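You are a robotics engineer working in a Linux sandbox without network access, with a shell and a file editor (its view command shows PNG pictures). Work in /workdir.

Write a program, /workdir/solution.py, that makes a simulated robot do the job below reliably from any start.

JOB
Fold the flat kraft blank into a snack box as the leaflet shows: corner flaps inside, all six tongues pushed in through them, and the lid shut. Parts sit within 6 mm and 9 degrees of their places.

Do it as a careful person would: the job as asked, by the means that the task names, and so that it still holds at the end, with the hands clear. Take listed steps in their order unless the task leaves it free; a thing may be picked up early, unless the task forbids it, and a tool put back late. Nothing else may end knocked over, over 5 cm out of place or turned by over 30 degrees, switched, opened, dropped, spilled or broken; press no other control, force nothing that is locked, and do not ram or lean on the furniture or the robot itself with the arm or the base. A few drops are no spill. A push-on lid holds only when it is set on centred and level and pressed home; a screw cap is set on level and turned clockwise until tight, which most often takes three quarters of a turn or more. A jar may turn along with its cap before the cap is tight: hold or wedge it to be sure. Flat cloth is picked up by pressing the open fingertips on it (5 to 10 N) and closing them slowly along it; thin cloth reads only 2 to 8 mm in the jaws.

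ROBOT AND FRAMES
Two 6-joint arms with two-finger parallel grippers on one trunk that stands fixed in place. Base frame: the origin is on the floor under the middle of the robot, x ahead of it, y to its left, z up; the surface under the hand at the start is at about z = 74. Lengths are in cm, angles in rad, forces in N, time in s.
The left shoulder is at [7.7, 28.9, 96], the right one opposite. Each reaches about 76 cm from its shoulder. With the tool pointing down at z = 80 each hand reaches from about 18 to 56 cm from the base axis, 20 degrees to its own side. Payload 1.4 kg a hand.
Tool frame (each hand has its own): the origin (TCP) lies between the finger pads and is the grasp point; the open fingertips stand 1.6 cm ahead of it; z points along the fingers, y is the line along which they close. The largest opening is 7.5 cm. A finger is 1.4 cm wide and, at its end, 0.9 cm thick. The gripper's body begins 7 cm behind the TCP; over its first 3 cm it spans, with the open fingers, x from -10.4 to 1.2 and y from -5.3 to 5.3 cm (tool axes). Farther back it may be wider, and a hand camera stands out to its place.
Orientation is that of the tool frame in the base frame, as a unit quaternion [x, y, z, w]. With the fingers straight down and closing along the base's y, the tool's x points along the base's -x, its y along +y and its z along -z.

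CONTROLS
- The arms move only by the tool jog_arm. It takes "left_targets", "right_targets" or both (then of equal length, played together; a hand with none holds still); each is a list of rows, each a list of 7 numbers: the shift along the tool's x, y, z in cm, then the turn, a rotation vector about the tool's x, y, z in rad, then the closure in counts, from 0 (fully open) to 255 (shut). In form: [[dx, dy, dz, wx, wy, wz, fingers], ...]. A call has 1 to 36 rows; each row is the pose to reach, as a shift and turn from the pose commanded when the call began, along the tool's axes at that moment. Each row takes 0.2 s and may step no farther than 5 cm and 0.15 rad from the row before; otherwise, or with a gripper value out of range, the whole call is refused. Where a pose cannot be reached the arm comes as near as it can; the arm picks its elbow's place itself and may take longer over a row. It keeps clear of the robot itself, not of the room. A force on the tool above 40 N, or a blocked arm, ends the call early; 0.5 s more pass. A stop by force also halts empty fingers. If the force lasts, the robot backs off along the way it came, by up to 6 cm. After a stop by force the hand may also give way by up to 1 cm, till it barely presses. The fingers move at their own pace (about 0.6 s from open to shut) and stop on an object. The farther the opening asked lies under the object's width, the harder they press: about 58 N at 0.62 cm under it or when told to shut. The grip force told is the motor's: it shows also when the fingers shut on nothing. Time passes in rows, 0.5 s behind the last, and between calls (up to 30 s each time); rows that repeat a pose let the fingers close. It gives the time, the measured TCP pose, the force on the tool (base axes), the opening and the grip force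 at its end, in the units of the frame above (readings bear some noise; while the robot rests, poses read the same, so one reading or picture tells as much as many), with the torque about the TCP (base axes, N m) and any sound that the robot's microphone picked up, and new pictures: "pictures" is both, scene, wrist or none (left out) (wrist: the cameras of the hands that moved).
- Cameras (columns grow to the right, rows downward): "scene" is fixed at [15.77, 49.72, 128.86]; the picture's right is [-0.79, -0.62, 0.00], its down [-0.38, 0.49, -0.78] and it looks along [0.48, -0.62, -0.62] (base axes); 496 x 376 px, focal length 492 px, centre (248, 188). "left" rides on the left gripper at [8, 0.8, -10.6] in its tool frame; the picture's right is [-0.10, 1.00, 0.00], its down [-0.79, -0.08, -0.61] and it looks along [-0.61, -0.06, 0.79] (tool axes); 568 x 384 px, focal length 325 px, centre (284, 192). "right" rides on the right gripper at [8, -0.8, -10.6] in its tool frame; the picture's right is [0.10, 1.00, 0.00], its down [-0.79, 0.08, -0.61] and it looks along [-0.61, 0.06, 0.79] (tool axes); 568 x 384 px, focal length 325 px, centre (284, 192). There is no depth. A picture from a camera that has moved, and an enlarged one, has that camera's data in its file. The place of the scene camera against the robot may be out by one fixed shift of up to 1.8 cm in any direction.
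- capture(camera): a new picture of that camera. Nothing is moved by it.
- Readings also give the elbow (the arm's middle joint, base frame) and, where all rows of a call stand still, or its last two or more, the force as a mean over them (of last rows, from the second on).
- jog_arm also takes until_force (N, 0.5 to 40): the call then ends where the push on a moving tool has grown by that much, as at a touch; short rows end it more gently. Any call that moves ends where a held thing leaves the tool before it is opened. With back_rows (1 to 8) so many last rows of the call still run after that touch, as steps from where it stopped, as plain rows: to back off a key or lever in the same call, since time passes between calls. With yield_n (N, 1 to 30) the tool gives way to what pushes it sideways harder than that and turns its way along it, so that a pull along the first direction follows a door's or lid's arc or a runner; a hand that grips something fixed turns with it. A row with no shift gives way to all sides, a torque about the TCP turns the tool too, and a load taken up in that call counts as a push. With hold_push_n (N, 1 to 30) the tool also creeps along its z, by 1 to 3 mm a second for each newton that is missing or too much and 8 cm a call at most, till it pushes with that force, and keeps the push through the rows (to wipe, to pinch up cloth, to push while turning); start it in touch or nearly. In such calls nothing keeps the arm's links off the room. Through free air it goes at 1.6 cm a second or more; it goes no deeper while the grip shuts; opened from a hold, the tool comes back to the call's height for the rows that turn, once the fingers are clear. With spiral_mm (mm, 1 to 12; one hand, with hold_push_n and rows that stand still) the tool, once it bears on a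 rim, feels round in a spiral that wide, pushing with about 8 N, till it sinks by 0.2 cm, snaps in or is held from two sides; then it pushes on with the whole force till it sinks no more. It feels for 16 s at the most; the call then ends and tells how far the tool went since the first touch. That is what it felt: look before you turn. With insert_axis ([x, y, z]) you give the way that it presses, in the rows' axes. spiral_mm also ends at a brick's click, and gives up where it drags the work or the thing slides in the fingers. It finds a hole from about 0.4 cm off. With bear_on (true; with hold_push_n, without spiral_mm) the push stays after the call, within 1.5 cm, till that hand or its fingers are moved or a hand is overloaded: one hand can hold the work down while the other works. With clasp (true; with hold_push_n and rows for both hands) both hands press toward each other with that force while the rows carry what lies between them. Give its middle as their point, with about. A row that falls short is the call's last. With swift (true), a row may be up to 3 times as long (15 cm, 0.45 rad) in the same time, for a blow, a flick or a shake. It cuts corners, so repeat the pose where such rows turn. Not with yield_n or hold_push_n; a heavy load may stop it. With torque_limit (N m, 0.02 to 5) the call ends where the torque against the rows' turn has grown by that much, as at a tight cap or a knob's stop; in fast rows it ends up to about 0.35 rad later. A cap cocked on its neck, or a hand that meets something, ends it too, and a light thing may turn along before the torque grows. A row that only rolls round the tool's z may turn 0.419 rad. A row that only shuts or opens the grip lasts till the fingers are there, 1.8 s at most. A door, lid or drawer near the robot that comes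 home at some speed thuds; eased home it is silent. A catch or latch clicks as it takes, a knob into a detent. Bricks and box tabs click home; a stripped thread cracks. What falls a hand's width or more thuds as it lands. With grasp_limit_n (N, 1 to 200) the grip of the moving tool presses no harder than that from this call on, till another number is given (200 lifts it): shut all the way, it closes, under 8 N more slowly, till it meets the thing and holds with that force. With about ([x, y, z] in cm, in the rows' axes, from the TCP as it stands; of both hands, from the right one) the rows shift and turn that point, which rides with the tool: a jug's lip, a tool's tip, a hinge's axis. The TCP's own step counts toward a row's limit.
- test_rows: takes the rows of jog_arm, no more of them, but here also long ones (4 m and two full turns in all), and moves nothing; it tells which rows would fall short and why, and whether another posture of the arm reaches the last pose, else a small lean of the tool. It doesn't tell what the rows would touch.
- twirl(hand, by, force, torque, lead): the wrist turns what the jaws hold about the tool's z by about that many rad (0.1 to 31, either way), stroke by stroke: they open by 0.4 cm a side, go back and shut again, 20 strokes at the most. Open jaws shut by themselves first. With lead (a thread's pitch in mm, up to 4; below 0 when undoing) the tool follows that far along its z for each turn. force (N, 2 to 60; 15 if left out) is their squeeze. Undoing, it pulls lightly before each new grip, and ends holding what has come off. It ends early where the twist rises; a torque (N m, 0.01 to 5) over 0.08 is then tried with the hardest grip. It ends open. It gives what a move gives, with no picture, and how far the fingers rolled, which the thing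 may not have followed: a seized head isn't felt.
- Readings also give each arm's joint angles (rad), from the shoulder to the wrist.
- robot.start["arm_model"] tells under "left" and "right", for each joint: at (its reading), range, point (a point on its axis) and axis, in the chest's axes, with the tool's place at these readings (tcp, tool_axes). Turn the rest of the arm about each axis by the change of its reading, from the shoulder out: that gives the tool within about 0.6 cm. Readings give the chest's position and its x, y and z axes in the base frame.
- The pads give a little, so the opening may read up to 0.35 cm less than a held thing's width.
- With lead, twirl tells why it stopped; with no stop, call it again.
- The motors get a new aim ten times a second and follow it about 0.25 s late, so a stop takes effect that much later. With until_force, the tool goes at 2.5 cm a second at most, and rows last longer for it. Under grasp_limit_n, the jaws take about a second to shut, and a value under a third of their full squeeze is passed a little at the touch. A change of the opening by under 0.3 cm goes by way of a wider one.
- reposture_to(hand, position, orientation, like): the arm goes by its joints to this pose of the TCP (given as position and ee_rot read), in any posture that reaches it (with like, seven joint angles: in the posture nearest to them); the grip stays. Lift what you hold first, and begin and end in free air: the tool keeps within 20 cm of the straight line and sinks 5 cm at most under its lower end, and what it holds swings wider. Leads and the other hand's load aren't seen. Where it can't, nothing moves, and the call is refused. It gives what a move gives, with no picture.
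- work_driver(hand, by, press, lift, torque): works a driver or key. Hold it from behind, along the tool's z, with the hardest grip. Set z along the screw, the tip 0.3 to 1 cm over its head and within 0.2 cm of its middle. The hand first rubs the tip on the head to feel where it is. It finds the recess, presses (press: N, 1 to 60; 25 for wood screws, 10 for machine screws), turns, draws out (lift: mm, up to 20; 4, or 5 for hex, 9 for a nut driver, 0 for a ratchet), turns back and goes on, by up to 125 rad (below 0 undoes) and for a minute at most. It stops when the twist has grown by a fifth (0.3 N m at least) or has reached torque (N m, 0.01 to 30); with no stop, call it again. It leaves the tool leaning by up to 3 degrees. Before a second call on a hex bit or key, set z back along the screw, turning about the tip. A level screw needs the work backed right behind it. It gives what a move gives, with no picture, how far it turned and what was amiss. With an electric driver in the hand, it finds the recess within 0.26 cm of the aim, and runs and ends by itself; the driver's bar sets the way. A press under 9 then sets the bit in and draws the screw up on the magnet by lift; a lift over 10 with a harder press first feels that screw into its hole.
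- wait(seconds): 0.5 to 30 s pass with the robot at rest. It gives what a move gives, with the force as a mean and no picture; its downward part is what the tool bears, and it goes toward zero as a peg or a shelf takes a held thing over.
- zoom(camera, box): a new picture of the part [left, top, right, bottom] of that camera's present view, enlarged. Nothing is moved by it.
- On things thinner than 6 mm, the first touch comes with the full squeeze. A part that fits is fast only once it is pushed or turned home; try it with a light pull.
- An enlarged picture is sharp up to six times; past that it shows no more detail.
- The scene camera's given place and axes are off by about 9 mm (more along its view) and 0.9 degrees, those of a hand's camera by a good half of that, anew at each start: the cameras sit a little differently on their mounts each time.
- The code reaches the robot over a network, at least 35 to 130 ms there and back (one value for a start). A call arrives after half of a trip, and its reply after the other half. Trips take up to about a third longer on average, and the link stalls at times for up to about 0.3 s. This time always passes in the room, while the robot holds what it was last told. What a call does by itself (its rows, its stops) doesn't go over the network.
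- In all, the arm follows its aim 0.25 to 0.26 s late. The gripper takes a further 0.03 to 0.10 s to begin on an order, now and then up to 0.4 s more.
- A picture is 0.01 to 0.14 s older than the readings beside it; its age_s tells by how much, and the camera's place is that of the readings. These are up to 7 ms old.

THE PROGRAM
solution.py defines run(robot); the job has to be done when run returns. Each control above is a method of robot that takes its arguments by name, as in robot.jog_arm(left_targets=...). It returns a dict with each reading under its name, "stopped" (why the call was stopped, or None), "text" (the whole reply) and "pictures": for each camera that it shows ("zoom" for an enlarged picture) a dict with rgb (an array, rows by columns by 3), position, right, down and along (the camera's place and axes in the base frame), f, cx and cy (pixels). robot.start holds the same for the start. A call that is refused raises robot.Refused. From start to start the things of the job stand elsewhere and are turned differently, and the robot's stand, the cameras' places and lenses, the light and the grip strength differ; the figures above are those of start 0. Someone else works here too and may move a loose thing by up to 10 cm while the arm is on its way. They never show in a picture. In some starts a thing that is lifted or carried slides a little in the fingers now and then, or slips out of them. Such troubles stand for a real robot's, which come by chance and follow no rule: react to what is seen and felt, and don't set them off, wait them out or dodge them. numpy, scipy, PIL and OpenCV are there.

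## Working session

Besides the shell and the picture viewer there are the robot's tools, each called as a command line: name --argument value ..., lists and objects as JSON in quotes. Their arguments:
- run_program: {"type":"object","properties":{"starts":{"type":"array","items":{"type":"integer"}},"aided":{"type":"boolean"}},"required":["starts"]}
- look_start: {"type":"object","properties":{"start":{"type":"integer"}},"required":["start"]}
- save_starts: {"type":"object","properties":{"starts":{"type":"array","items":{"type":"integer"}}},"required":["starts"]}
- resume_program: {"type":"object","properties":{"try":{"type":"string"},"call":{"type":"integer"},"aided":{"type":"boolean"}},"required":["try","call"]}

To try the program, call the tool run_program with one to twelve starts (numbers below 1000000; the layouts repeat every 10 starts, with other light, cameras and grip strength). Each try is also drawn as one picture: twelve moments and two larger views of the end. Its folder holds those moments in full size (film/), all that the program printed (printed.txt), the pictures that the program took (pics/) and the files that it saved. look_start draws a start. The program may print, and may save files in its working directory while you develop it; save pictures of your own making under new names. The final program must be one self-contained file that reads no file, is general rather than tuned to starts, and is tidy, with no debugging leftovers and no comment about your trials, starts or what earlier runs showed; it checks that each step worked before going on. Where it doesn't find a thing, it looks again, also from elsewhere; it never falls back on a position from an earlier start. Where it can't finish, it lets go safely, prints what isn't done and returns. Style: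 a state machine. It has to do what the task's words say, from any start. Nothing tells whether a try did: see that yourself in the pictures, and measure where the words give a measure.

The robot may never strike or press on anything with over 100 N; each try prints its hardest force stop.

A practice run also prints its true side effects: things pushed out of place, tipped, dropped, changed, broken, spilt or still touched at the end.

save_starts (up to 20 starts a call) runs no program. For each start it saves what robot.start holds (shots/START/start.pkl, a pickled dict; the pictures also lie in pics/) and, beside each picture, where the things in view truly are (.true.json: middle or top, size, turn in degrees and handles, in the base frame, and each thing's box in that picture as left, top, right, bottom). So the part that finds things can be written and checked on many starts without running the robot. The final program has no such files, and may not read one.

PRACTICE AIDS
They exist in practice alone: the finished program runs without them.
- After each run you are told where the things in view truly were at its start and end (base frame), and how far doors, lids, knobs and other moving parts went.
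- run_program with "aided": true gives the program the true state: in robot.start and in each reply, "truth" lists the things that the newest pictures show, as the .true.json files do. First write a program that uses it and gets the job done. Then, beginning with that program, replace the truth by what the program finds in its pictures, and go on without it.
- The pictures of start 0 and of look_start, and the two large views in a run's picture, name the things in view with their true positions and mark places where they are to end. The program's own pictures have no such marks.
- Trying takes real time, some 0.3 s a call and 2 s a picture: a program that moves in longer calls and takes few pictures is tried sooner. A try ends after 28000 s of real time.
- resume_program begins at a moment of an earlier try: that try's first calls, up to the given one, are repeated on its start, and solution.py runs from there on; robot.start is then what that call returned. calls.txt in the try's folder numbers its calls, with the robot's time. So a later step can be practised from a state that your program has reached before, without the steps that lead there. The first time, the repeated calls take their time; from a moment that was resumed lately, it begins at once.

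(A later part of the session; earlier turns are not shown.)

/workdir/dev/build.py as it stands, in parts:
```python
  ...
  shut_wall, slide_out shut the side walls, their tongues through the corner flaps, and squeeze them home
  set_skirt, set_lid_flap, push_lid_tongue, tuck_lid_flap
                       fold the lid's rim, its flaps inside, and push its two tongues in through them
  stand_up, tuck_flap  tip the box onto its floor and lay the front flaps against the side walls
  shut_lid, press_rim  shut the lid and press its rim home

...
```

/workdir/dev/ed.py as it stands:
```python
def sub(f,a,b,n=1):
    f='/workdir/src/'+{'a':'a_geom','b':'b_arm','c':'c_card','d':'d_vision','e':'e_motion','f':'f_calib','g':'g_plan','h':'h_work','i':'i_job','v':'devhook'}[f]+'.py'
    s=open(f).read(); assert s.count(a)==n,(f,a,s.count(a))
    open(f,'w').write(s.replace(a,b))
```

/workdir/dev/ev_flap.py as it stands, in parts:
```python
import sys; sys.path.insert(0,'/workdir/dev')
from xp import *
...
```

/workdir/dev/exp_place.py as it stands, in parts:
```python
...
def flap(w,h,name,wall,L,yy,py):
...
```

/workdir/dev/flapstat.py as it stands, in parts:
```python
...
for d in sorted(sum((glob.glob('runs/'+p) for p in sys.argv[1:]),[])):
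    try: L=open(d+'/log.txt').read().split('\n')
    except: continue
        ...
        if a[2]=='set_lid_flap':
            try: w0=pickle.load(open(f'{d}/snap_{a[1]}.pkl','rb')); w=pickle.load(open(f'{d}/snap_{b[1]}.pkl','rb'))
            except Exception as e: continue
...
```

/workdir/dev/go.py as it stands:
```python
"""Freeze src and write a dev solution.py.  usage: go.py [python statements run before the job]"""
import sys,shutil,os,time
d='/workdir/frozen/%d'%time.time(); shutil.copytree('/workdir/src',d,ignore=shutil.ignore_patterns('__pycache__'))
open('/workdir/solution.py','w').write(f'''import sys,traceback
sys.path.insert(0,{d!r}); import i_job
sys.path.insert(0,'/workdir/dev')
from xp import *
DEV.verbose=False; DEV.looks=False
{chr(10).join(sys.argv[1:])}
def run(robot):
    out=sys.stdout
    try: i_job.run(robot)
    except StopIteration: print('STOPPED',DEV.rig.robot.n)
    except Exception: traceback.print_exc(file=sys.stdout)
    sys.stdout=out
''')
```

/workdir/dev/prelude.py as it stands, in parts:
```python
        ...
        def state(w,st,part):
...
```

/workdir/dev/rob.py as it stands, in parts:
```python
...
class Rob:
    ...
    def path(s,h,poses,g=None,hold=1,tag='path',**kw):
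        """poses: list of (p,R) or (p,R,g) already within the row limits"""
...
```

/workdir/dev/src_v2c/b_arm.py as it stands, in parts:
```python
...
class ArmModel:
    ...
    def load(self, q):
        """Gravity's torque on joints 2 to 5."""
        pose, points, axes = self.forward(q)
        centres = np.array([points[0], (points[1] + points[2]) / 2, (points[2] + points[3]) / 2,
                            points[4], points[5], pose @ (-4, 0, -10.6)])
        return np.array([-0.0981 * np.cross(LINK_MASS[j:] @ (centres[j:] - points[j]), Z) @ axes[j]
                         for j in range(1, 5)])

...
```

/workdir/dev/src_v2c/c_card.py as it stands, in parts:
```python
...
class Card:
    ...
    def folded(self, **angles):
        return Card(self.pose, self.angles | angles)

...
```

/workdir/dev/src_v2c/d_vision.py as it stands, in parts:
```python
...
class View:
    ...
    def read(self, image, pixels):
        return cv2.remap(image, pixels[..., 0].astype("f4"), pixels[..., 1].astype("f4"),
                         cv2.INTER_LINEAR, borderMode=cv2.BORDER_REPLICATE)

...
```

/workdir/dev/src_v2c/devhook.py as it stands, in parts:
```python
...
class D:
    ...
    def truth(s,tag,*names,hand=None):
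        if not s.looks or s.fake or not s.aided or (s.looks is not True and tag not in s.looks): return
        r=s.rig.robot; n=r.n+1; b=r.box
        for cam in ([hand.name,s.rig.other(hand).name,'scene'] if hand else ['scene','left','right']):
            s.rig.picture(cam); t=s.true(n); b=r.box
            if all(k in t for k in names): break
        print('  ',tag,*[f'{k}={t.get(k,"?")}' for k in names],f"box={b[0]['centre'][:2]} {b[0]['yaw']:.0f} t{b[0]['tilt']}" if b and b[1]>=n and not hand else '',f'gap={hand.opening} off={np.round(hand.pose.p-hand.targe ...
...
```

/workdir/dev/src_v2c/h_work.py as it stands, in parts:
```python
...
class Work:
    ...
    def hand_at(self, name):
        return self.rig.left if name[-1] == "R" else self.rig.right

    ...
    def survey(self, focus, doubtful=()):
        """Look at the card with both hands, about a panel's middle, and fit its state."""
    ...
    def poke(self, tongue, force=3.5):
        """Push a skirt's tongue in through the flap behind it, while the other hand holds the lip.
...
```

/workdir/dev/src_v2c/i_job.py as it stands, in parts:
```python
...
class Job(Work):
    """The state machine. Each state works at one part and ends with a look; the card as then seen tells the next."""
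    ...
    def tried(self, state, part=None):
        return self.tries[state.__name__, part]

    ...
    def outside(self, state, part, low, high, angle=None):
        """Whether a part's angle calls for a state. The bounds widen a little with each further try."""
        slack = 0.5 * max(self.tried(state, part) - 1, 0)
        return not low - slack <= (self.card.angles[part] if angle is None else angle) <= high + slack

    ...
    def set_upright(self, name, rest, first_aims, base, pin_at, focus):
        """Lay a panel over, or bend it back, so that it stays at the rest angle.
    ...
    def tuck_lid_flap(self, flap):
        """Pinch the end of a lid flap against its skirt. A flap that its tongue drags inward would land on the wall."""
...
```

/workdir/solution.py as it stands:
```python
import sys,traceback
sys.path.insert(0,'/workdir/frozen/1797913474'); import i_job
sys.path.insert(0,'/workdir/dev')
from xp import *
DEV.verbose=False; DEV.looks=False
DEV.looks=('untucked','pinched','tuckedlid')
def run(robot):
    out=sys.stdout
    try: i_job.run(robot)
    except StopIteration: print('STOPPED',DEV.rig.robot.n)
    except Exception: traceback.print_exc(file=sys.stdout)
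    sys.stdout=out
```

```bash
cd /workdir; cat > dev/lf.py <<'E'
import sys; sys.path.insert(0,'/workdir/dev')
from xp import *
import re
for d in sorted(sum((glob.glob('runs/'+p) for p in sys.argv[1:]),[])):
    try: L=open(d+'/log.txt').read().split('\n')
    except: continue
    S=[l.split() for l in L if l.startswith('STATE')]; out=[]
    for a in S:
        if a[2] in('push_lid_tongue','stand_up','shut_lid'):
            try: w=pickle.load(open(f'{d}/snap_{a[1]}.pkl','rb'))
            except Exception as e: continue
            A=w.card.angles
            out.append(f"{a[2][:2]}{a[3][-1] if a[2][0]=='p' else ''}:{A['lidflapR']:.1f}/{A['lidflapL']:.1f}")
    F=[l for l in L if l.startswith('FINAL')]
    print(d[5:].replace('_start','/'),*out[:6],F[0][6:30].split(' floor')[0] if F else '')
E
python3 dev/lf.py '07[7-9]*' '08*' 2>&1 | cut -c1-170
```

```text
077/40 puR:93.8/95.1 puL:92.9/94.2 st:92.3/93.6 sh:91.0/93.6 OK
077/41 puR:93.8/95.1 puL:91.4/91.4 st:90.8/93.0 sh:91.2/93.0 BAD fronttongueL
077/42 puR:92.8/91.3 puL:92.0/90.0 st:91.9/92.4 sh:91.3/90.4 OK
077/43 puR:95.2/93.8 puL:93.7/92.8 st:93.3/91.7 sh:96.1/91.7 OK
077/44 puR:94.3/95.5 puL:92.3/96.6 st:90.2/95.7 sh:92.7/92.1 sh:92.2/91.0 sh:91.6/90.2 BAD lid,lidtongueR
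077/45 puR:94.0/93.9 puL:93.8/93.8 st:90.2/96.6 sh:92.5/96.6 sh:91.7/91.8 sh:90.0/90.7 BAD lid,lidtongueR
077/46 puR:95.5/96.3 puL:94.1/96.3 st:94.2/97.2 sh:95.0/97.2 sh:95.8/95.3 sh:94.7/94.5 BAD lid
077/47 puR:94.8/93.5 puL:92.0/93.0 st:90.7/93.5 sh:90.0/93.5 BAD skirtR
077/48 puR:95.7/95.5 puL:93.7/95.0 st:91.7/94.1 sh:93.1/94.1 OK
077/49 puR:93.0/95.9 puL:92.8/96.7 st:92.8/97.1 sh:95.2/97.1 OK
078/50 puR:89.2/92.1 puL:92.4/91.2 st:92.8/92.6 sh:90.0/92.6 OK
078/51 puR:92.9/93.7 puL:92.0/93.5 st:91.9/94.0 sh:91.2/91.8 BAD fronttongueL
078/52 puR:92.9/93.6 puL:93.0/93.9 st:90.5/95.2 sh:94.0/90.4 OK
078/53 puR:91.7/94.0 puL:93.8/93.2 st:92.9/94.2 sh:90.0/94.2 OK
078/54 puR:93.5/92.1 puL:93.7/92.1 st:93.0/94.3 sh:91.7/94.3 OK
078/55 puR:92.2/93.7 puL:92.7/94.4 st:92.0/94.2 sh:90.0/90.0 OK
078/56 puR:89.0/92.1 puL:92.4/92.6 st:92.5/94.6 sh:93.5/94.6 OK
078/57 puR:92.3/93.1 puL:91.9/93.6 st:92.0/96.7 sh:90.0/96.7 OK
078/58 puR:89.4/91.3 puL:91.8/91.5 st:90.3/95.1 sh:93.7/95.1 OK
078/59 puR:94.2/93.9 puL:92.9/94.9 st:92.8/95.0 sh:94.6/95.0 OK
079/60 puR:94.2/89.4 puL:93.2/90.0 st:92.1/92.0 sh:90.0/92.0 OK
079/61 puR:93.9/93.1 puL:93.9/92.6 st:91.8/95.5 sh:94.3/95.3 OK
079/62 puR:91.7/93.2 puL:90.8/91.5 st:91.0/93.1 sh:91.8/93.1 OK
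079/63 puR:92.1/89.3 puL:93.1/90.0 st:92.6/93.8 sh:93.5/93.8 OK
079/64 puR:92.4/92.7 puL:93.6/92.2 st:90.0/95.3 sh:91.9/95.3 OK
079/65 puR:92.0/93.0 puL:92.8/92.7 st:93.7/96.7 sh:93.5/96.7 OK
079/66 puR:93.8/91.8 puL:92.9/90.1 st:93.2/92.7 sh:93.3/92.7 OK
079/67 puR:92.7/89.1 puL:92.8/90.0 st:92.4/92.9 sh:94.7/92.9 OK
079/68 puR:94.0/91.6 puL:93.3/91.4 st:90.3/94.9 sh:90.1/94.9 OK
079/69 puR:93.2/92.5 puL:93.3/92.3 st:90.9/94.8 sh:90.1/94.8 OK
082/80 puR:93.8/92.2 puL:93.6/91.6 st:93.0/97.9 sh:90.1/97.9 OK
082/81 puR:93.8/94.5 puL:92.9/93.9 st:92.7/94.8 sh:91.6/94.8 OK
082/82 puR:90.6/92.3 puL:92.9/92.1 st:92.5/94.3 sh:91.9/93.9 OK
082/83 puR:93.8/91.7 puL:93.6/91.0 st:93.0/93.0 sh:90.0/93.0 OK
082/84 puR:93.1/92.7 puL:93.2/92.4 st:91.5/96.0 sh:94.0/96.0 OK
082/85 puR:89.1/92.1 puL:90.0/93.9 st:90.0/97.1 sh:93.1/97.1 OK
082/86 puR:92.7/92.6 puL:92.7/92.0 st:92.7/93.7 sh:90.6/93.7 OK
082/87 puR:92.8/91.4 puL:94.2/91.3 st:94.0/93.4 sh:96.9/93.4 BAD lidtongueR
082/88 puR:89.3/92.7 puL:92.1/92.6 st:90.6/95.9 sh:93.4/95.9 OK
082/89 puR:93.3/93.0 puL:91.2/92.8 st:90.2/94.9 sh:94.4/94.9 OK
083/90 
083/91 
083/92 
083/93 
083/94 
083/95 
083/96 
083/97 
083/98 
083/99 
084/100 
084/101 
084/102 
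084/103 
084/104 
084/105 
084/106 
084/107 
085/110 puR:93.2/93.0 puL:93.2/93.1 st:92.8/94.4 sh:91.8/90.9 OK
085/111 puR:93.4/90.9 puL:91.8/90.7 st:90.7/94.2 sh:92.4/94.2 OK
085/112 puR:92.6/92.1 puL:91.8/91.3 st:91.6/92.1 sh:93.5/91.0 OK
085/113 puR:93.5/93.4 puL:94.0/93.0 st:93.6/93.2 sh:90.0/93.2 sh:90.0/93.2 sh:90.0/92.1 BAD lid,lidtongueL
085/114 puR:92.1/94.2 puL:93.7/93.8 st:92.8/94.3 sh:93.5/94.3 OK
085/115 puR:90.5/92.7 puL:91.9/92.3 st:91.4/94.4 sh:91.6/94.4 OK
085/116 puR:93.8/91.4 puR:93.6/91.6 puL:92.1/90.9 st:90.8/92.9 st:91.4/92.6 sh:90.7/92.6 OK
085/117 puR:93.5/91.5 puR:93.4/95.6 puL:93.3/96.1 st:92.5/95.5 sh:90.4/95.5 OK
085/118 puR:89.9/94.6 puL:92.4/94.0 st:90.0/94.5 sh:90.2/94.5 OK
085/119 puR:92.0/93.9 puL:91.8/93.2 st:92.0/94.5 sh:94.4/94.5 OK
086/113 BAD
087/120 puR:89.5/92.0 puL:91.0/92.1 st:90.5/95.2 BAD lid,fronttongueR flo
087/121 puR:93.3/93.1 puL:91.8/93.3 st:90.0/94.8 sh:90.0/94.8 OK
087/122 puR:93.8/92.5 puL:93.1/91.0 st:92.9/91.9 sh:96.4/91.9 OK
087/123 puR:92.9/91.9 puL:92.1/92.4 puL:95.6/103.4 st:92.2/102.9 sh:91.9/102.9 sh:91.9/102.9 BAD lid,lidflapL,lidtong
087/124 puR:91.2/92.1 puL:92.3/91.8 st:92.0/94.6 sh:93.9/94.6 sh:93.2/90.9 OK
087/125 puR:91.7/92.4 puL:92.0/91.8 st:92.3/94.1 sh:94.2/90.0 OK
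088/130 puR:92.1/92.7 puL:92.7/92.0 st:92.5/93.5 st:93.9/93.6 sh:90.0/93.6 OK
088/131 puR:90.9/90.7 puL:91.7/90.2 st:91.7/93.1 sh:90.6/93.1 OK
088/132 puR:93.5/93.7 puL:91.3/91.3 st:91.4/93.2 sh:94.7/93.2 sh:95.1/93.8 OK
088/133 puR:93.3/89.5 puL:92.0/90.0 st:92.3/91.8 sh:94.9/91.8 OK
088/134 puR:90.3/92.0 puL:92.7/91.9 st:91.0/93.6 sh:91.3/92.9 OK
088/135 puR:93.5/91.9 puL:93.2/90.7 puL:96.6/96.0 st:98.0/103.0 sh:93.4/103.0 sh:93.4/103.0 BAD lid,lidflapL,lidtong
088/136 puR:89.6/93.9 puL:92.8/93.8 st:93.1/94.6 sh:94.8/90.5 OK
088/137 puR:93.7/92.3 puR:93.8/94.7 puL:93.4/95.3 st:93.0/96.4 sh:90.0/95.5 OK
088/138 puR:93.6/92.6 puL:92.9/92.8 puL:93.0/93.2 st:90.8/95.9 sh:90.6/95.9 BAD backtongueR
088/139 puR:91.4/91.6 puL:93.0/91.1 st:91.5/94.2 sh:90.8/94.2 OK
089/140 puR:89.8/93.5 puL:91.4/93.1 st:90.2/96.4 sh:95.5/96.4 OK
089/141 puR:95.3/93.6 puL:93.6/93.4 st:91.0/96.4 sh:94.3/95.2 OK
089/142 puR:93.1/92.9 puL:90.6/93.8 st:90.6/96.3 sh:92.6/96.3 OK
089/143 puR:92.2/91.6 puL:93.8/90.5 puL:94.4/90.0 puL:94.5/90.0 st:92.9/91.4 sh:90.0/91.4 OK
089/144 puR:91.2/93.5 puL:91.1/93.9 st:91.4/96.1 sh:92.1/96.1 OK
089/145 puR:91.6/92.4 puL:91.2/91.7 st:90.1/96.8 sh:95.1/96.8 OK
089/146 puR:89.9/90.7 puL:92.5/91.1 st:92.8/93.1 sh:90.0/93.1 OK
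089/147 puR:92.2/91.8 puL:92.1/91.6 st:92.5/94.2 sh:90.6/94.2 OK
089/148 puR:95.5/93.0 puL:93.9/92.5 st:92.2/95.0 sh:91.2/95.0 OK
089/149 puR:93.4/95.2 puL:93.3/96.0 st:93.4/101.5 sh:93.0/101.5 sh:93.0/101.5 sh:93.0/101.5 BAD frontflapL,lidflapL 
```

```bash
cd /workdir; python3 - <<'E'
import sys; sys.path.insert(0,'dev')
from ed import sub
sub('i','''        if angles["lidtongueL"] < 20 and angles["lidtongueR"] < 20:
''','''        if angles["lip"] < 75 and angles["lidtongueL"] < 20 and angles["lidtongueR"] < 20:
''')
sub('i','''            if self.outside(self.push_lid_tongue, "lidtongue" + side, 28, 75):
                return self.push_lid_tongue, "lidtongue" + side
            if self.outside(self.tuck_lid_flap, "lidflap" + side, 0, 98):
                return self.tuck_lid_flap, "lidflap" + side
''','''            if angles["lip"] > 75 and self.outside(self.tuck_lid_flap, "lidflap" + side, 0, 98.5):
                return self.tuck_lid_flap, "lidflap" + side
            if self.outside(self.push_lid_tongue, "lidtongue" + side, 28, 75):
                return self.push_lid_tongue, "lidtongue" + side
''')
sub('i','''        self.survey("lid", ["lip"])
        if self.card.angles["lip"] > 75:
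            self.tuck_lid_flap("lidflap" + tongue[-1])
''','''        self.survey("lid", ["lip"])
''')
sub('i','''        """Pinch the end of a lid flap against its skirt. A flap that its tongue drags inward would land on the wall."""
        hand, skirt = self.hand_at(flap), "skirt" + flap[-1]
        card = self.card.folded(**{skirt: 90, flap: 92})
''','''        """Pinch a lid flap against its skirt, for one that stands too far in would land on the side wall.

        The fingers also flatten the tongue there, and so it is to be pushed in anew."""
        hand, skirt, tongue = self.hand_at(flap), "skirt" + flap[-1], "lidtongue" + flap[-1]
        card = self.card.folded(**{skirt: 90, flap: 92, tongue: 0})
''')
sub('i','''        DEV.truth("tuckedlid", "lip", skirt, flap, "lidtongue" + flap[-1], hand=hand)  # DEV
        self.survey("lid")
''','''        DEV.truth("tuckedlid", "lip", skirt, flap, "lidtongue" + flap[-1], hand=hand)  # DEV
        self.survey("lid", [flap])
        self.card = self.seen = self.card.folded(**{tongue: 0})
''')
E
sed -n '/def tuck_lid_flap/,/def stand_up/p' src/i_job.py; sed -n '/^def recognise/,/^def [a-z_]*(/p' src/d_vision.py | head -60; sed -n '/^def mend/,/^def [a-z_]*(/p' src/d_vision.py | head -50; cat dev/re_state.py; sed -n 980,990p runs/089_start149/calls.txt
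```

```text
    def tuck_lid_flap(self, flap):
        """Pinch a lid flap against its skirt, for one that stands too far in would land on the side wall.

        The fingers also flatten the tongue there, and so it is to be pushed in anew."""
        hand, skirt, tongue = self.hand_at(flap), "skirt" + flap[-1], "lidtongue" + flap[-1]
        card = self.card.folded(**{skirt: 90, flap: 92, tongue: 0})
        self.park(self.rig.other(hand))
        DEV.truth("untucked", "lip", skirt, flap, "lidtongue" + flap[-1], hand=hand)  # DEV
        self.pinch(hand, *self.pinch_stroke(hand, [card], skirt, 2.15, 0.7, 4, slants=(-25, 25)), 10)
        DEV.truth("pinched", "lip", skirt, flap, "lidtongue" + flap[-1], hand=hand); DEV.shot(self)  # DEV
        self.let_go(hand)
        DEV.truth("tuckedlid", "lip", skirt, flap, "lidtongue" + flap[-1], hand=hand)  # DEV
        self.survey("lid", [flap])
        self.card = self.seen = self.card.folded(**{tongue: 0})

    def stand_up(self, _):
def recognise(card, views, doubtful, others):
    """Fit the card to some views, starting from how it is expected to be."""
    spread = (0.5, 0.5, 0.1, 2, 2, 3) if card.upright() else (0.5, 0.5, 0.03, 0.3, 0.3, 3)

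    def refine(guess):
        return Fit(guess, views, spread, dict.fromkeys(PANELS[1:], 4), np.repeat((0.03, 0.1), 3))

    best = refine(card)
    if best.share() > 0.6:
        best = mend(best, refine, doubtful, others)
    if best.share() < 0.85:
        guesses = [best] + [refine(guess) for guess in search_table(card, views, 12, 36)]
        best = mend(max(guesses, key=Fit.merit), refine, doubtful, others)
    return best


def gauge_tongue(card, tongue, view, free, most):
def mend(fit, refine, doubtful, others=()):
    """Try other angles for the doubtful creases, and for those of the others that the pictures do not bear out.

    The floor and the lid have no free edges, and so they are judged by the parts that they carry."""
    for k, name in enumerate(NAMES[1:], 1):
        parts = np.compress(MOVED_BY[:, k], NAMES) if name in ("floor", "lid") else [name]
        hits, shown = fit.support(parts)
        if name in doubtful or (name in others and shown >= 10 and hits < 0.8 * shown):
            other = scan_crease(fit.card, name, fit.views)
            if abs(other.angles[name] - fit.card.angles[name]) > 2:
                other = refine(other)
                gain, borne_out = other.merit() - fit.merit(), other.support(parts)[0] > hits
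                if (gain > 0 and name in doubtful) or (gain > 8 and borne_out):
                    fit = other
    return fit


def recognise(card, views, doubtful, others):
"""Dry-run one state from a snapshot.  usage: re_state.py RUN N [statements]"""
import sys,os; sys.path.insert(0,'/workdir/dev'); os.makedirs('/tmp/dry',exist_ok=True); os.chdir('/tmp/dry')
from xp import *
w=pickle.load(open('/workdir/runs/%s/snap_%s.pkl'%tuple(sys.argv[1:3]),'rb')); robot=FakeRobot(); robot.bind(w.rig); w.rig.robot=robot; DEV.rig=w.rig; DEV.fake=True; DEV.shot=lambda *a:None
w.__dict__.setdefault("worked",set()); w.__dict__.setdefault("waver",0); w.__dict__.setdefault("bent",[])
rig=w.rig; play=rig.play; plays=[]
def logged(tracks,*a,**k):
    plays.append({h.name:(h.goal,[q for q,_ in t]) for h,t in tracks.items()}); return play(tracks,*a,**k)
rig.play=logged
state,part=w.next_state()
exec('\n'.join(sys.argv[3:]) or 'state(part)')
if DEV.shots: sheet(DEV.shots,3)
980 1765.4 s capture
981 1768.8 s jog_arm
982 1773.3 s jog_arm
983 1774.3 s wait
984 1774.4 s zoom
985 1778.5 s jog_arm
986 1781.0 s jog_arm
987 1782.1 s wait
988 1783.1 s wait
989 1783.2 s capture
990 1785.0 s jog_arm
```

```bash
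cd /workdir; python3 - <<'E'
import sys; sys.path.insert(0,'dev')
from ed import sub
sub('i','''        self.survey("lid", [flap])
        self.card = self.seen = self.card.folded(**{tongue: 0})
''','''        self.survey("lid", [flap, "lip"])
        self.card = self.seen = self.card.folded(**{tongue: 0})
''')
E
python3 dev/re_state.py 089_start149 984 'print(state.__name__,part); state(part); s,p=w.next_state(); print(s.__name__,p); s(p); print(w.next_state())' 2>&1 | tail -12; python3 dev/go.py "DEV.looks=('untucked','pinched','tuckedlid','smoothed')" "DEV.resume=('089_start149',984)"
```

```text
   choose L (-65, 78, 0) -0.3/-4.2
   choose R (-65, 62, 0) -0.1/-3.2
push_lid_tongue lidtongueL
   choose L (-89, 55, -1) -0.3/-1.4
   poke 0 [0. 0. 0.] [0. 0. 0.]
   poke 20 [0. 0. 0.] [0. 0. 0.]
   poke 40 [0. 0. 0.] [0. 0. 0.]
   poke 55 [0. 0. 0.] [0. 0. 0.]
   poke 69 [0. 0. 0.] [0. 0. 0.]
   choose L (-65, 78, 0) -0.3/-4.2
   choose R (-65, 62, 0) -0.1/-3.2
(<bound method Job.check_tongue of <i_job.Job object at 0x7f7faa2de900>>, 'lidtongueL')
```

resume_program --try "089_start149" --call 984 --aided true

```text
start 149: the program ran to its end; ended at 2050 s after 181 calls; force stops 0; side effects: none; picture: runs/091_start149/film.png
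truly, at the start (base frame, cm): kraft snack box middle [45.8, -3.4, 74.0], turned -21.0 degrees; kraft snack box left back tongue middle [36.4, 4.5, 75.0], turned to -0.0 degrees (shut 65.0, open 0.0); kraft snack box left back corner flap middle [41.0, 7.6, 74.0], turned to 0.0 degrees (shut 90.0, open 0.0); kraft snack box left wall middle [36.6, 0.2, 74.7], turned to 12.0 degrees (shut 90.0, open 0.0); kraft snack box left front tongue middle [33.6, -2.8, 75.0], turned to -0.0 degrees (shut 65.0, open 0.0); kraft snack box left lid skirt middle [43.9, 16.6, 74.3], turned to 12.0 degrees (shut 90.0, open 0.0); kraft snack box left lid tongue middle [45.0, 20.2, 74.4], turned to -0.0 degrees (shut 36.0, open 0.0); kraft snack box left front corner flap middle [33.7, -7.9, 74.7], turned to -0.0 degrees (shut 90.0, open 0.0); kraft snack box back wall middle [49.0, 4.9, 74.0], turned to -0.0 degrees (shut 90.0, open 0.0); kraft snack box left lid corner flap middle [46.5, 23.5, 74.3], turned to -0.0 degrees (shut 90.0, open 0.0); kraft snack box lid middle [52.3, 13.4, 74.0], turned to -0.0 degrees (shut 90.0, open 0.0); kraft snack box front wall middle [42.6, -11.5, 74.7], turned to 12.0 degrees (shut 90.0, open 0.0); large gold collar middle [43.5, -25.0, 75.7], turned -90.0 degrees; kraft snack box lid lip middle [54.9, 20.2, 74.4], turned to 12.0 degrees (shut 90.0, open 0.0); kraft snack box right back corner flap middle [56.7, 1.5, 74.0], turned to 0.0 degrees (shut 90.0, open 0.0); kraft snack box right front corner flap middle [51.6, -14.9, 74.7], turned to -0.0 degrees (shut 90.0, open 0.0)
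truly, at the end (base frame, cm): kraft snack box middle [40.6, 13.5, 74.0], turned 113.0 degrees; kraft snack box right lid corner flap middle [31.5, 19.4, 93.6], turned to 6.9 degrees (shut 90.0, open 0.0); kraft snack box right lid tongue middle [33.1, 19.2, 90.1], turned to -0.0 degrees (shut 36.0, open 0.0); kraft snack box right lid skirt middle [33.0, 19.0, 86.3], turned to 67.2 degrees (shut 90.0, open 0.0); kraft snack box lid lip middle [34.9, 11.0, 93.6], turned to 5.0 degrees (shut 90.0, open 0.0); kraft snack box lid middle [35.0, 11.1, 86.3], turned to 0.1 degrees (shut 90.0, open 0.0); kraft snack box right front tongue middle [41.6, 20.9, 79.3], turned to 68.6 degrees (shut 65.0, open 0.0); kraft snack box right back corner flap middle [34.1, 18.1, 76.9], turned to 89.1 degrees (shut 90.0, open 0.0); kraft snack box right wall middle [37.8, 19.9, 77.1], turned to 87.6 degrees (shut 90.0, open 0.0); kraft snack box right front corner flap middle [40.8, 20.4, 77.1], turned to 100.2 degrees (shut 90.0, open 0.0); large gold collar middle [43.5, -25.0, 75.7], turned -90.0 degrees; kraft snack box back wall middle [35.3, 11.2, 77.3], turned to 88.1 degrees (shut 90.0, open 0.0); kraft snack box left lid tongue middle [39.4, 4.9, 90.1], turned to -0.0 degrees (shut 36.0, open 0.0); kraft snack box left lid skirt middle [39.3, 4.9, 86.3], turned to 96.1 degrees (shut 90.0, open 0.0); kraft snack box front wall middle [45.9, 15.8, 77.2], turned to 88.2 degrees (shut 90.0, open 0.0); kraft snack box left lid corner flap middle [39.1, 3.1, 93.6], turned to 24.8 degrees (shut 90.0, open 0.0)
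truly, parts that move: kraft snack box left back tongue turns from 65 (shut) to 0 (open) degrees: -0 at the start, -0 to 97.5 on the way, 69.8 at the end; kraft snack box left back corner flap turns from 90 (shut) to 0 (open) degrees: 0 at the start, 0 to 153.2 on the way, 89.3 at the end; kraft snack box left wall turns from 90 (shut) to 0 (open) degrees: 12 at the start, 12 to 140.2 on the way, 89.7 at the end; kraft snack box left front tongue turns from 65 (shut) to 0 (open) degrees: -0 at the start, -0 to 84.9 on the way, 68.2 at the end; kraft snack box left lid skirt turns from 90 (shut) to 0 (open) degrees: 12 at the start, 12 to 163.2 on the way, 96.1 at the end; kraft snack box left lid tongue turns from 36 (shut) to 0 (open) degrees: -0 at the start, -0 to -0 on the way, -0 at the end; kraft snack box left front corner flap turns from 90 (shut) to 0 (open) degrees: -0 at the start, -0.1 to 152.9 on the way, 89.6 at the end; kraft snack box back wall turns from 90 (shut) to 0 (open) degrees: -0 at the start, -1.3 to 91 on the way, 88.1 at the end
```

```bash
cd /workdir; cut -c1-200 runs/091_start149/log.txt | head -30; cat dev/prelude.py | head -60
```

```text
STATE 984 tuck_lid_flap lidflapL t=0 cpu=2
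   untucked lip=4.9 skirtL=96.6 lidflapL=23.0 lidtongueL=-0.0  gap=7.45 off=[0.08 0.05 0.14]
   LAG right [ 2.05  1.92 -0.41] 31 [0.72 0.61 1.74 0.39 1.84 0.61]
   REST right [ 2.06  1.92 -0.39]
   confirm right 299 787 0.38
TROUBLE 992 the card is not where it was < tuck_lid_flap pinch confirm
tuck lid flap lidflapL: the card is not where it was
STATE 998 look_again  t=8 cpu=2
  SEEN 1007 t=20 (1030, 1128) [64.7  3.8] 70.7 lip=5? skirtL=96 lidflapL=24? backtongueL=67(70) backflapR=90(94) skirtR=83 lidflapR=8 fronttongueR=67(69) lidtongueR=36(-0)
STATE 1007 stand_up  t=20 cpu=7
   choose L (-19, 40, 1) 3.2/0.8
   confirm left 523 602 0.87
TROUBLE 1016 the left hand cannot reach [41.1 12.  86.4] < stand_up move line joints_for
stand up: the left hand cannot reach [41.1 12.  86.4]
STATE 1021 look_again  t=46 cpu=8
  SEEN 1030 t=64 (784, 934) [35.4 10.8] 112.5 skirtL=94(96) backtongueL=67(70) lidtongueL=41(-0) frontflapR=104(100) skirtR=15(67) lidflapR=5(7) lidtongueR=36(-0)
STATE 1030 tuck_flap frontflapR t=64 cpu=17
   choose L (-157, 40, 1) inf/inf
TROUBLE 1031 the left hand has no way to reach the card < tuck_flap choose
tuck flap frontflapR: the left hand has no way to reach the card
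STATE 1035 look_again  t=71 cpu=17
  SEEN 1043 t=79 (833, 961) [35.4 11. ] 112.6 lidflapL=22(25) backtongueL=67(70) lidtongueL=41(-0) frontflapR=100 skirtR=32(67) lidflapR=7 lidtongueR=37(-0)
STATE 1043 tuck_flap frontflapR t=79 cpu=19
   choose L (-156, 40, 2) inf/inf
TROUBLE 1044 the left hand has no way to reach the card < tuck_flap choose
tuck flap frontflapR: the left hand has no way to reach the card
STATE 1048 look_again  t=83 cpu=19
  SEEN 1056 t=92 (813, 941) [35.4 10.9] 112.6 backtongueL=67(70) lidtongueL=41(-0) skirtR=32(67) lidtongueR=36(-0)
STATE 1056 tuck_flap frontflapR t=92 cpu=20
   choose L (-156, 40, 2) inf/inf
"""Dev: first drag the blank to a made-up place, then start afresh (mode 'fresh') or go on with the old belief (mode 'moved')."""
import i_job as J, numpy as np, time
from i_job import *
def prelude(mode,choices,until='set_corner_flap'):
    def run(robot):
        rig=Rig(robot); job=DEV.begin(robot,Job(rig)); rng=np.random.default_rng(int(abs(robot.start['left_position'][0])*1000+time.time())%2**31)
        home=[h.pose for h in rig.hands]
        def go(job,stop):
            DEV.stop=lambda w,s,p: s==stop
            try: print('RESULT',job.run())
            except StopIteration: pass
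        go(job,'place'); job.tries['place',None]=0; first=job.card; p=first.pose
        pick=choices[rng.integers(len(choices))]
        if mode=='fresh': goal=Pose((job.table.edge+12.5+rng.uniform(-1,2),p.p[1],p.p[2]),turn(Z,pick))
        else: goal=Pose(p.p+(pick[0],pick[1],0),turn(Z,pick[2])@p.R)
        print('PRELUDE',mode,pick,goal.p,'from',p.p)
        old=Job.folding_place; Job.folding_place=lambda s:goal; olda=Job.astray; Job.astray=lambda s,g,a,b: olda(s,g,2,5) and s.tried(s.place)<4
        go(job,'set_corner_flap'); Job.folding_place=old; Job.astray=olda
        now=job.card; print('PRELUDE done',now.pose.p,np.degrees(np.arctan2(now.pose.R[1,0],now.pose.R[0,0])),{k:round(v) for k,v in now.angles.items() if abs(v-first.angles[k])>3})
        if mode=='fresh':
            for h,pose in zip(rig.hands,home): job.go(h,pose,OPEN)
            for h in rig.hands: h.model.cal=CAL_MEAN.copy()
            job=Job(rig); job.card=job.seen=now.moved(job.card.pose)
        else:
            job.card=job.seen=now.moved(p); job.tries.clear(); job.tries['find',None]=1
        print('AFRESH'); go(job,until)
        rig.picture('scene'); c=job.card.pose
        print('PLACED',c.p,np.degrees(np.arctan2(c.R[1,0],c.R[0,0])),'troubles',job.troubles,rig.robot.box[0]['centre'],rig.robot.box[0]['yaw'],job.card.frames['floor'].p)
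    J.run=run

def midway(plan):
    """Move the card with the robot just before a state, and let that state run on the old belief. plan: x of the start's left hand -> state."""
    def run(robot):
        rig=Rig(robot); job=DEV.begin(robot,Job(rig)); rng=np.random.default_rng(int(abs(robot.start['left_position'][0])*1000+time.time())%2**31)
        import fcntl,os
        with open('/tmp/midway_count','a+') as f:
            fcntl.flock(f,fcntl.LOCK_EX); f.seek(0); k=len(f.read()); f.write('x')
        which=plan[k%len(plan)]; done=[]; old=DEV.state
        def state(w,st,part):
            if not done and (st.__name__,part)==which[:2]:
                done.append(1); card=w.card; dx,dy,da=which[2]; mid=card.corners('floor').mean(0)
                goal=hinge(mid,Z,da).shifted((dx,dy,0))@card.pose
                print('MIDWAY',which)
                try:
                    if card.upright():
                        stations=[carry(card.moved(p),'wallR',on_panel('wallR',-0.5,1),gap=4.5) for p in glide(card.pose,goal,4,1)]
                        ch=pinch_axes('wallR',range(-50,51,5)); w.park(rig.right)
                        w.pinch(rig.left,stations,w.choose(rig.left,stations,ch[ch[:,:2,0]@PARTS['wallR'][2]<0]),12); w.let_go(rig.left); w.survey('floor',[])
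                    elif card.angles['floor']<40: w.survey('back',[w.drag(goal)])
                    else: w.clasp(glide(card.pose,goal,9,1)); w.survey('lid',[])
                except Trouble as e:
                    print('MIDWAY failed',e); w.release()
                print('MIDWAY moved',w.card.pose.p-card.pose.p)
                w.card=w.seen=w.card.moved(card.pose)
            old(w,st,part)
        DEV.state=state
        try: print('RESULT',job.run())
        finally: DEV.state=old
        job.finish(); DEV.end(job)
    J.run=run
```

```bash
cd /workdir; cat >> dev/prelude.py <<'E'


def overfold():
    """Leave the left lid flap too far in, to try the repair; in every other run the repair waits until after the poke."""
    import fcntl
    with open('/tmp/midway_count','a+') as f:
        fcntl.flock(f,fcntl.LOCK_EX); f.seek(0); k=len(f.read()); f.write('x')
    late=k%3!=2
    outside,setflap=Job.outside,Job.set_lid_flap
    def out(s,state,part,low,high,angle=None):
        if state.__name__=='set_lid_flap' and part=='lidflapL': low,high=96,106
        if late and state.__name__=='tuck_lid_flap' and part=='lidflapL' and not s.tried(s.push_lid_tongue,'lidtongueL'): return False
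        return outside(s,state,part,low,high,angle)
    def set_lid_flap(s,flap):
        if flap=='lidflapR': return setflap(s,flap)
        print('OVERFOLD late' if late else 'OVERFOLD early')
        s.set_upright(flap,99.5,(170,99),'lip',(-2*SIDES[flap[-1]],25.3),'lid')
    Job.outside,Job.set_lid_flap=out,set_lid_flap
E
rm -f /tmp/midway_count; python3 dev/go.py "DEV.looks=('untucked','pinched','tuckedlid','smoothed')" "import prelude; prelude.overfold()"; python3 -c "
import sys; sys.path.insert(0,'/workdir'); import solution; print('ok')"; rm -f /tmp/midway_count
```

```text
ok
```

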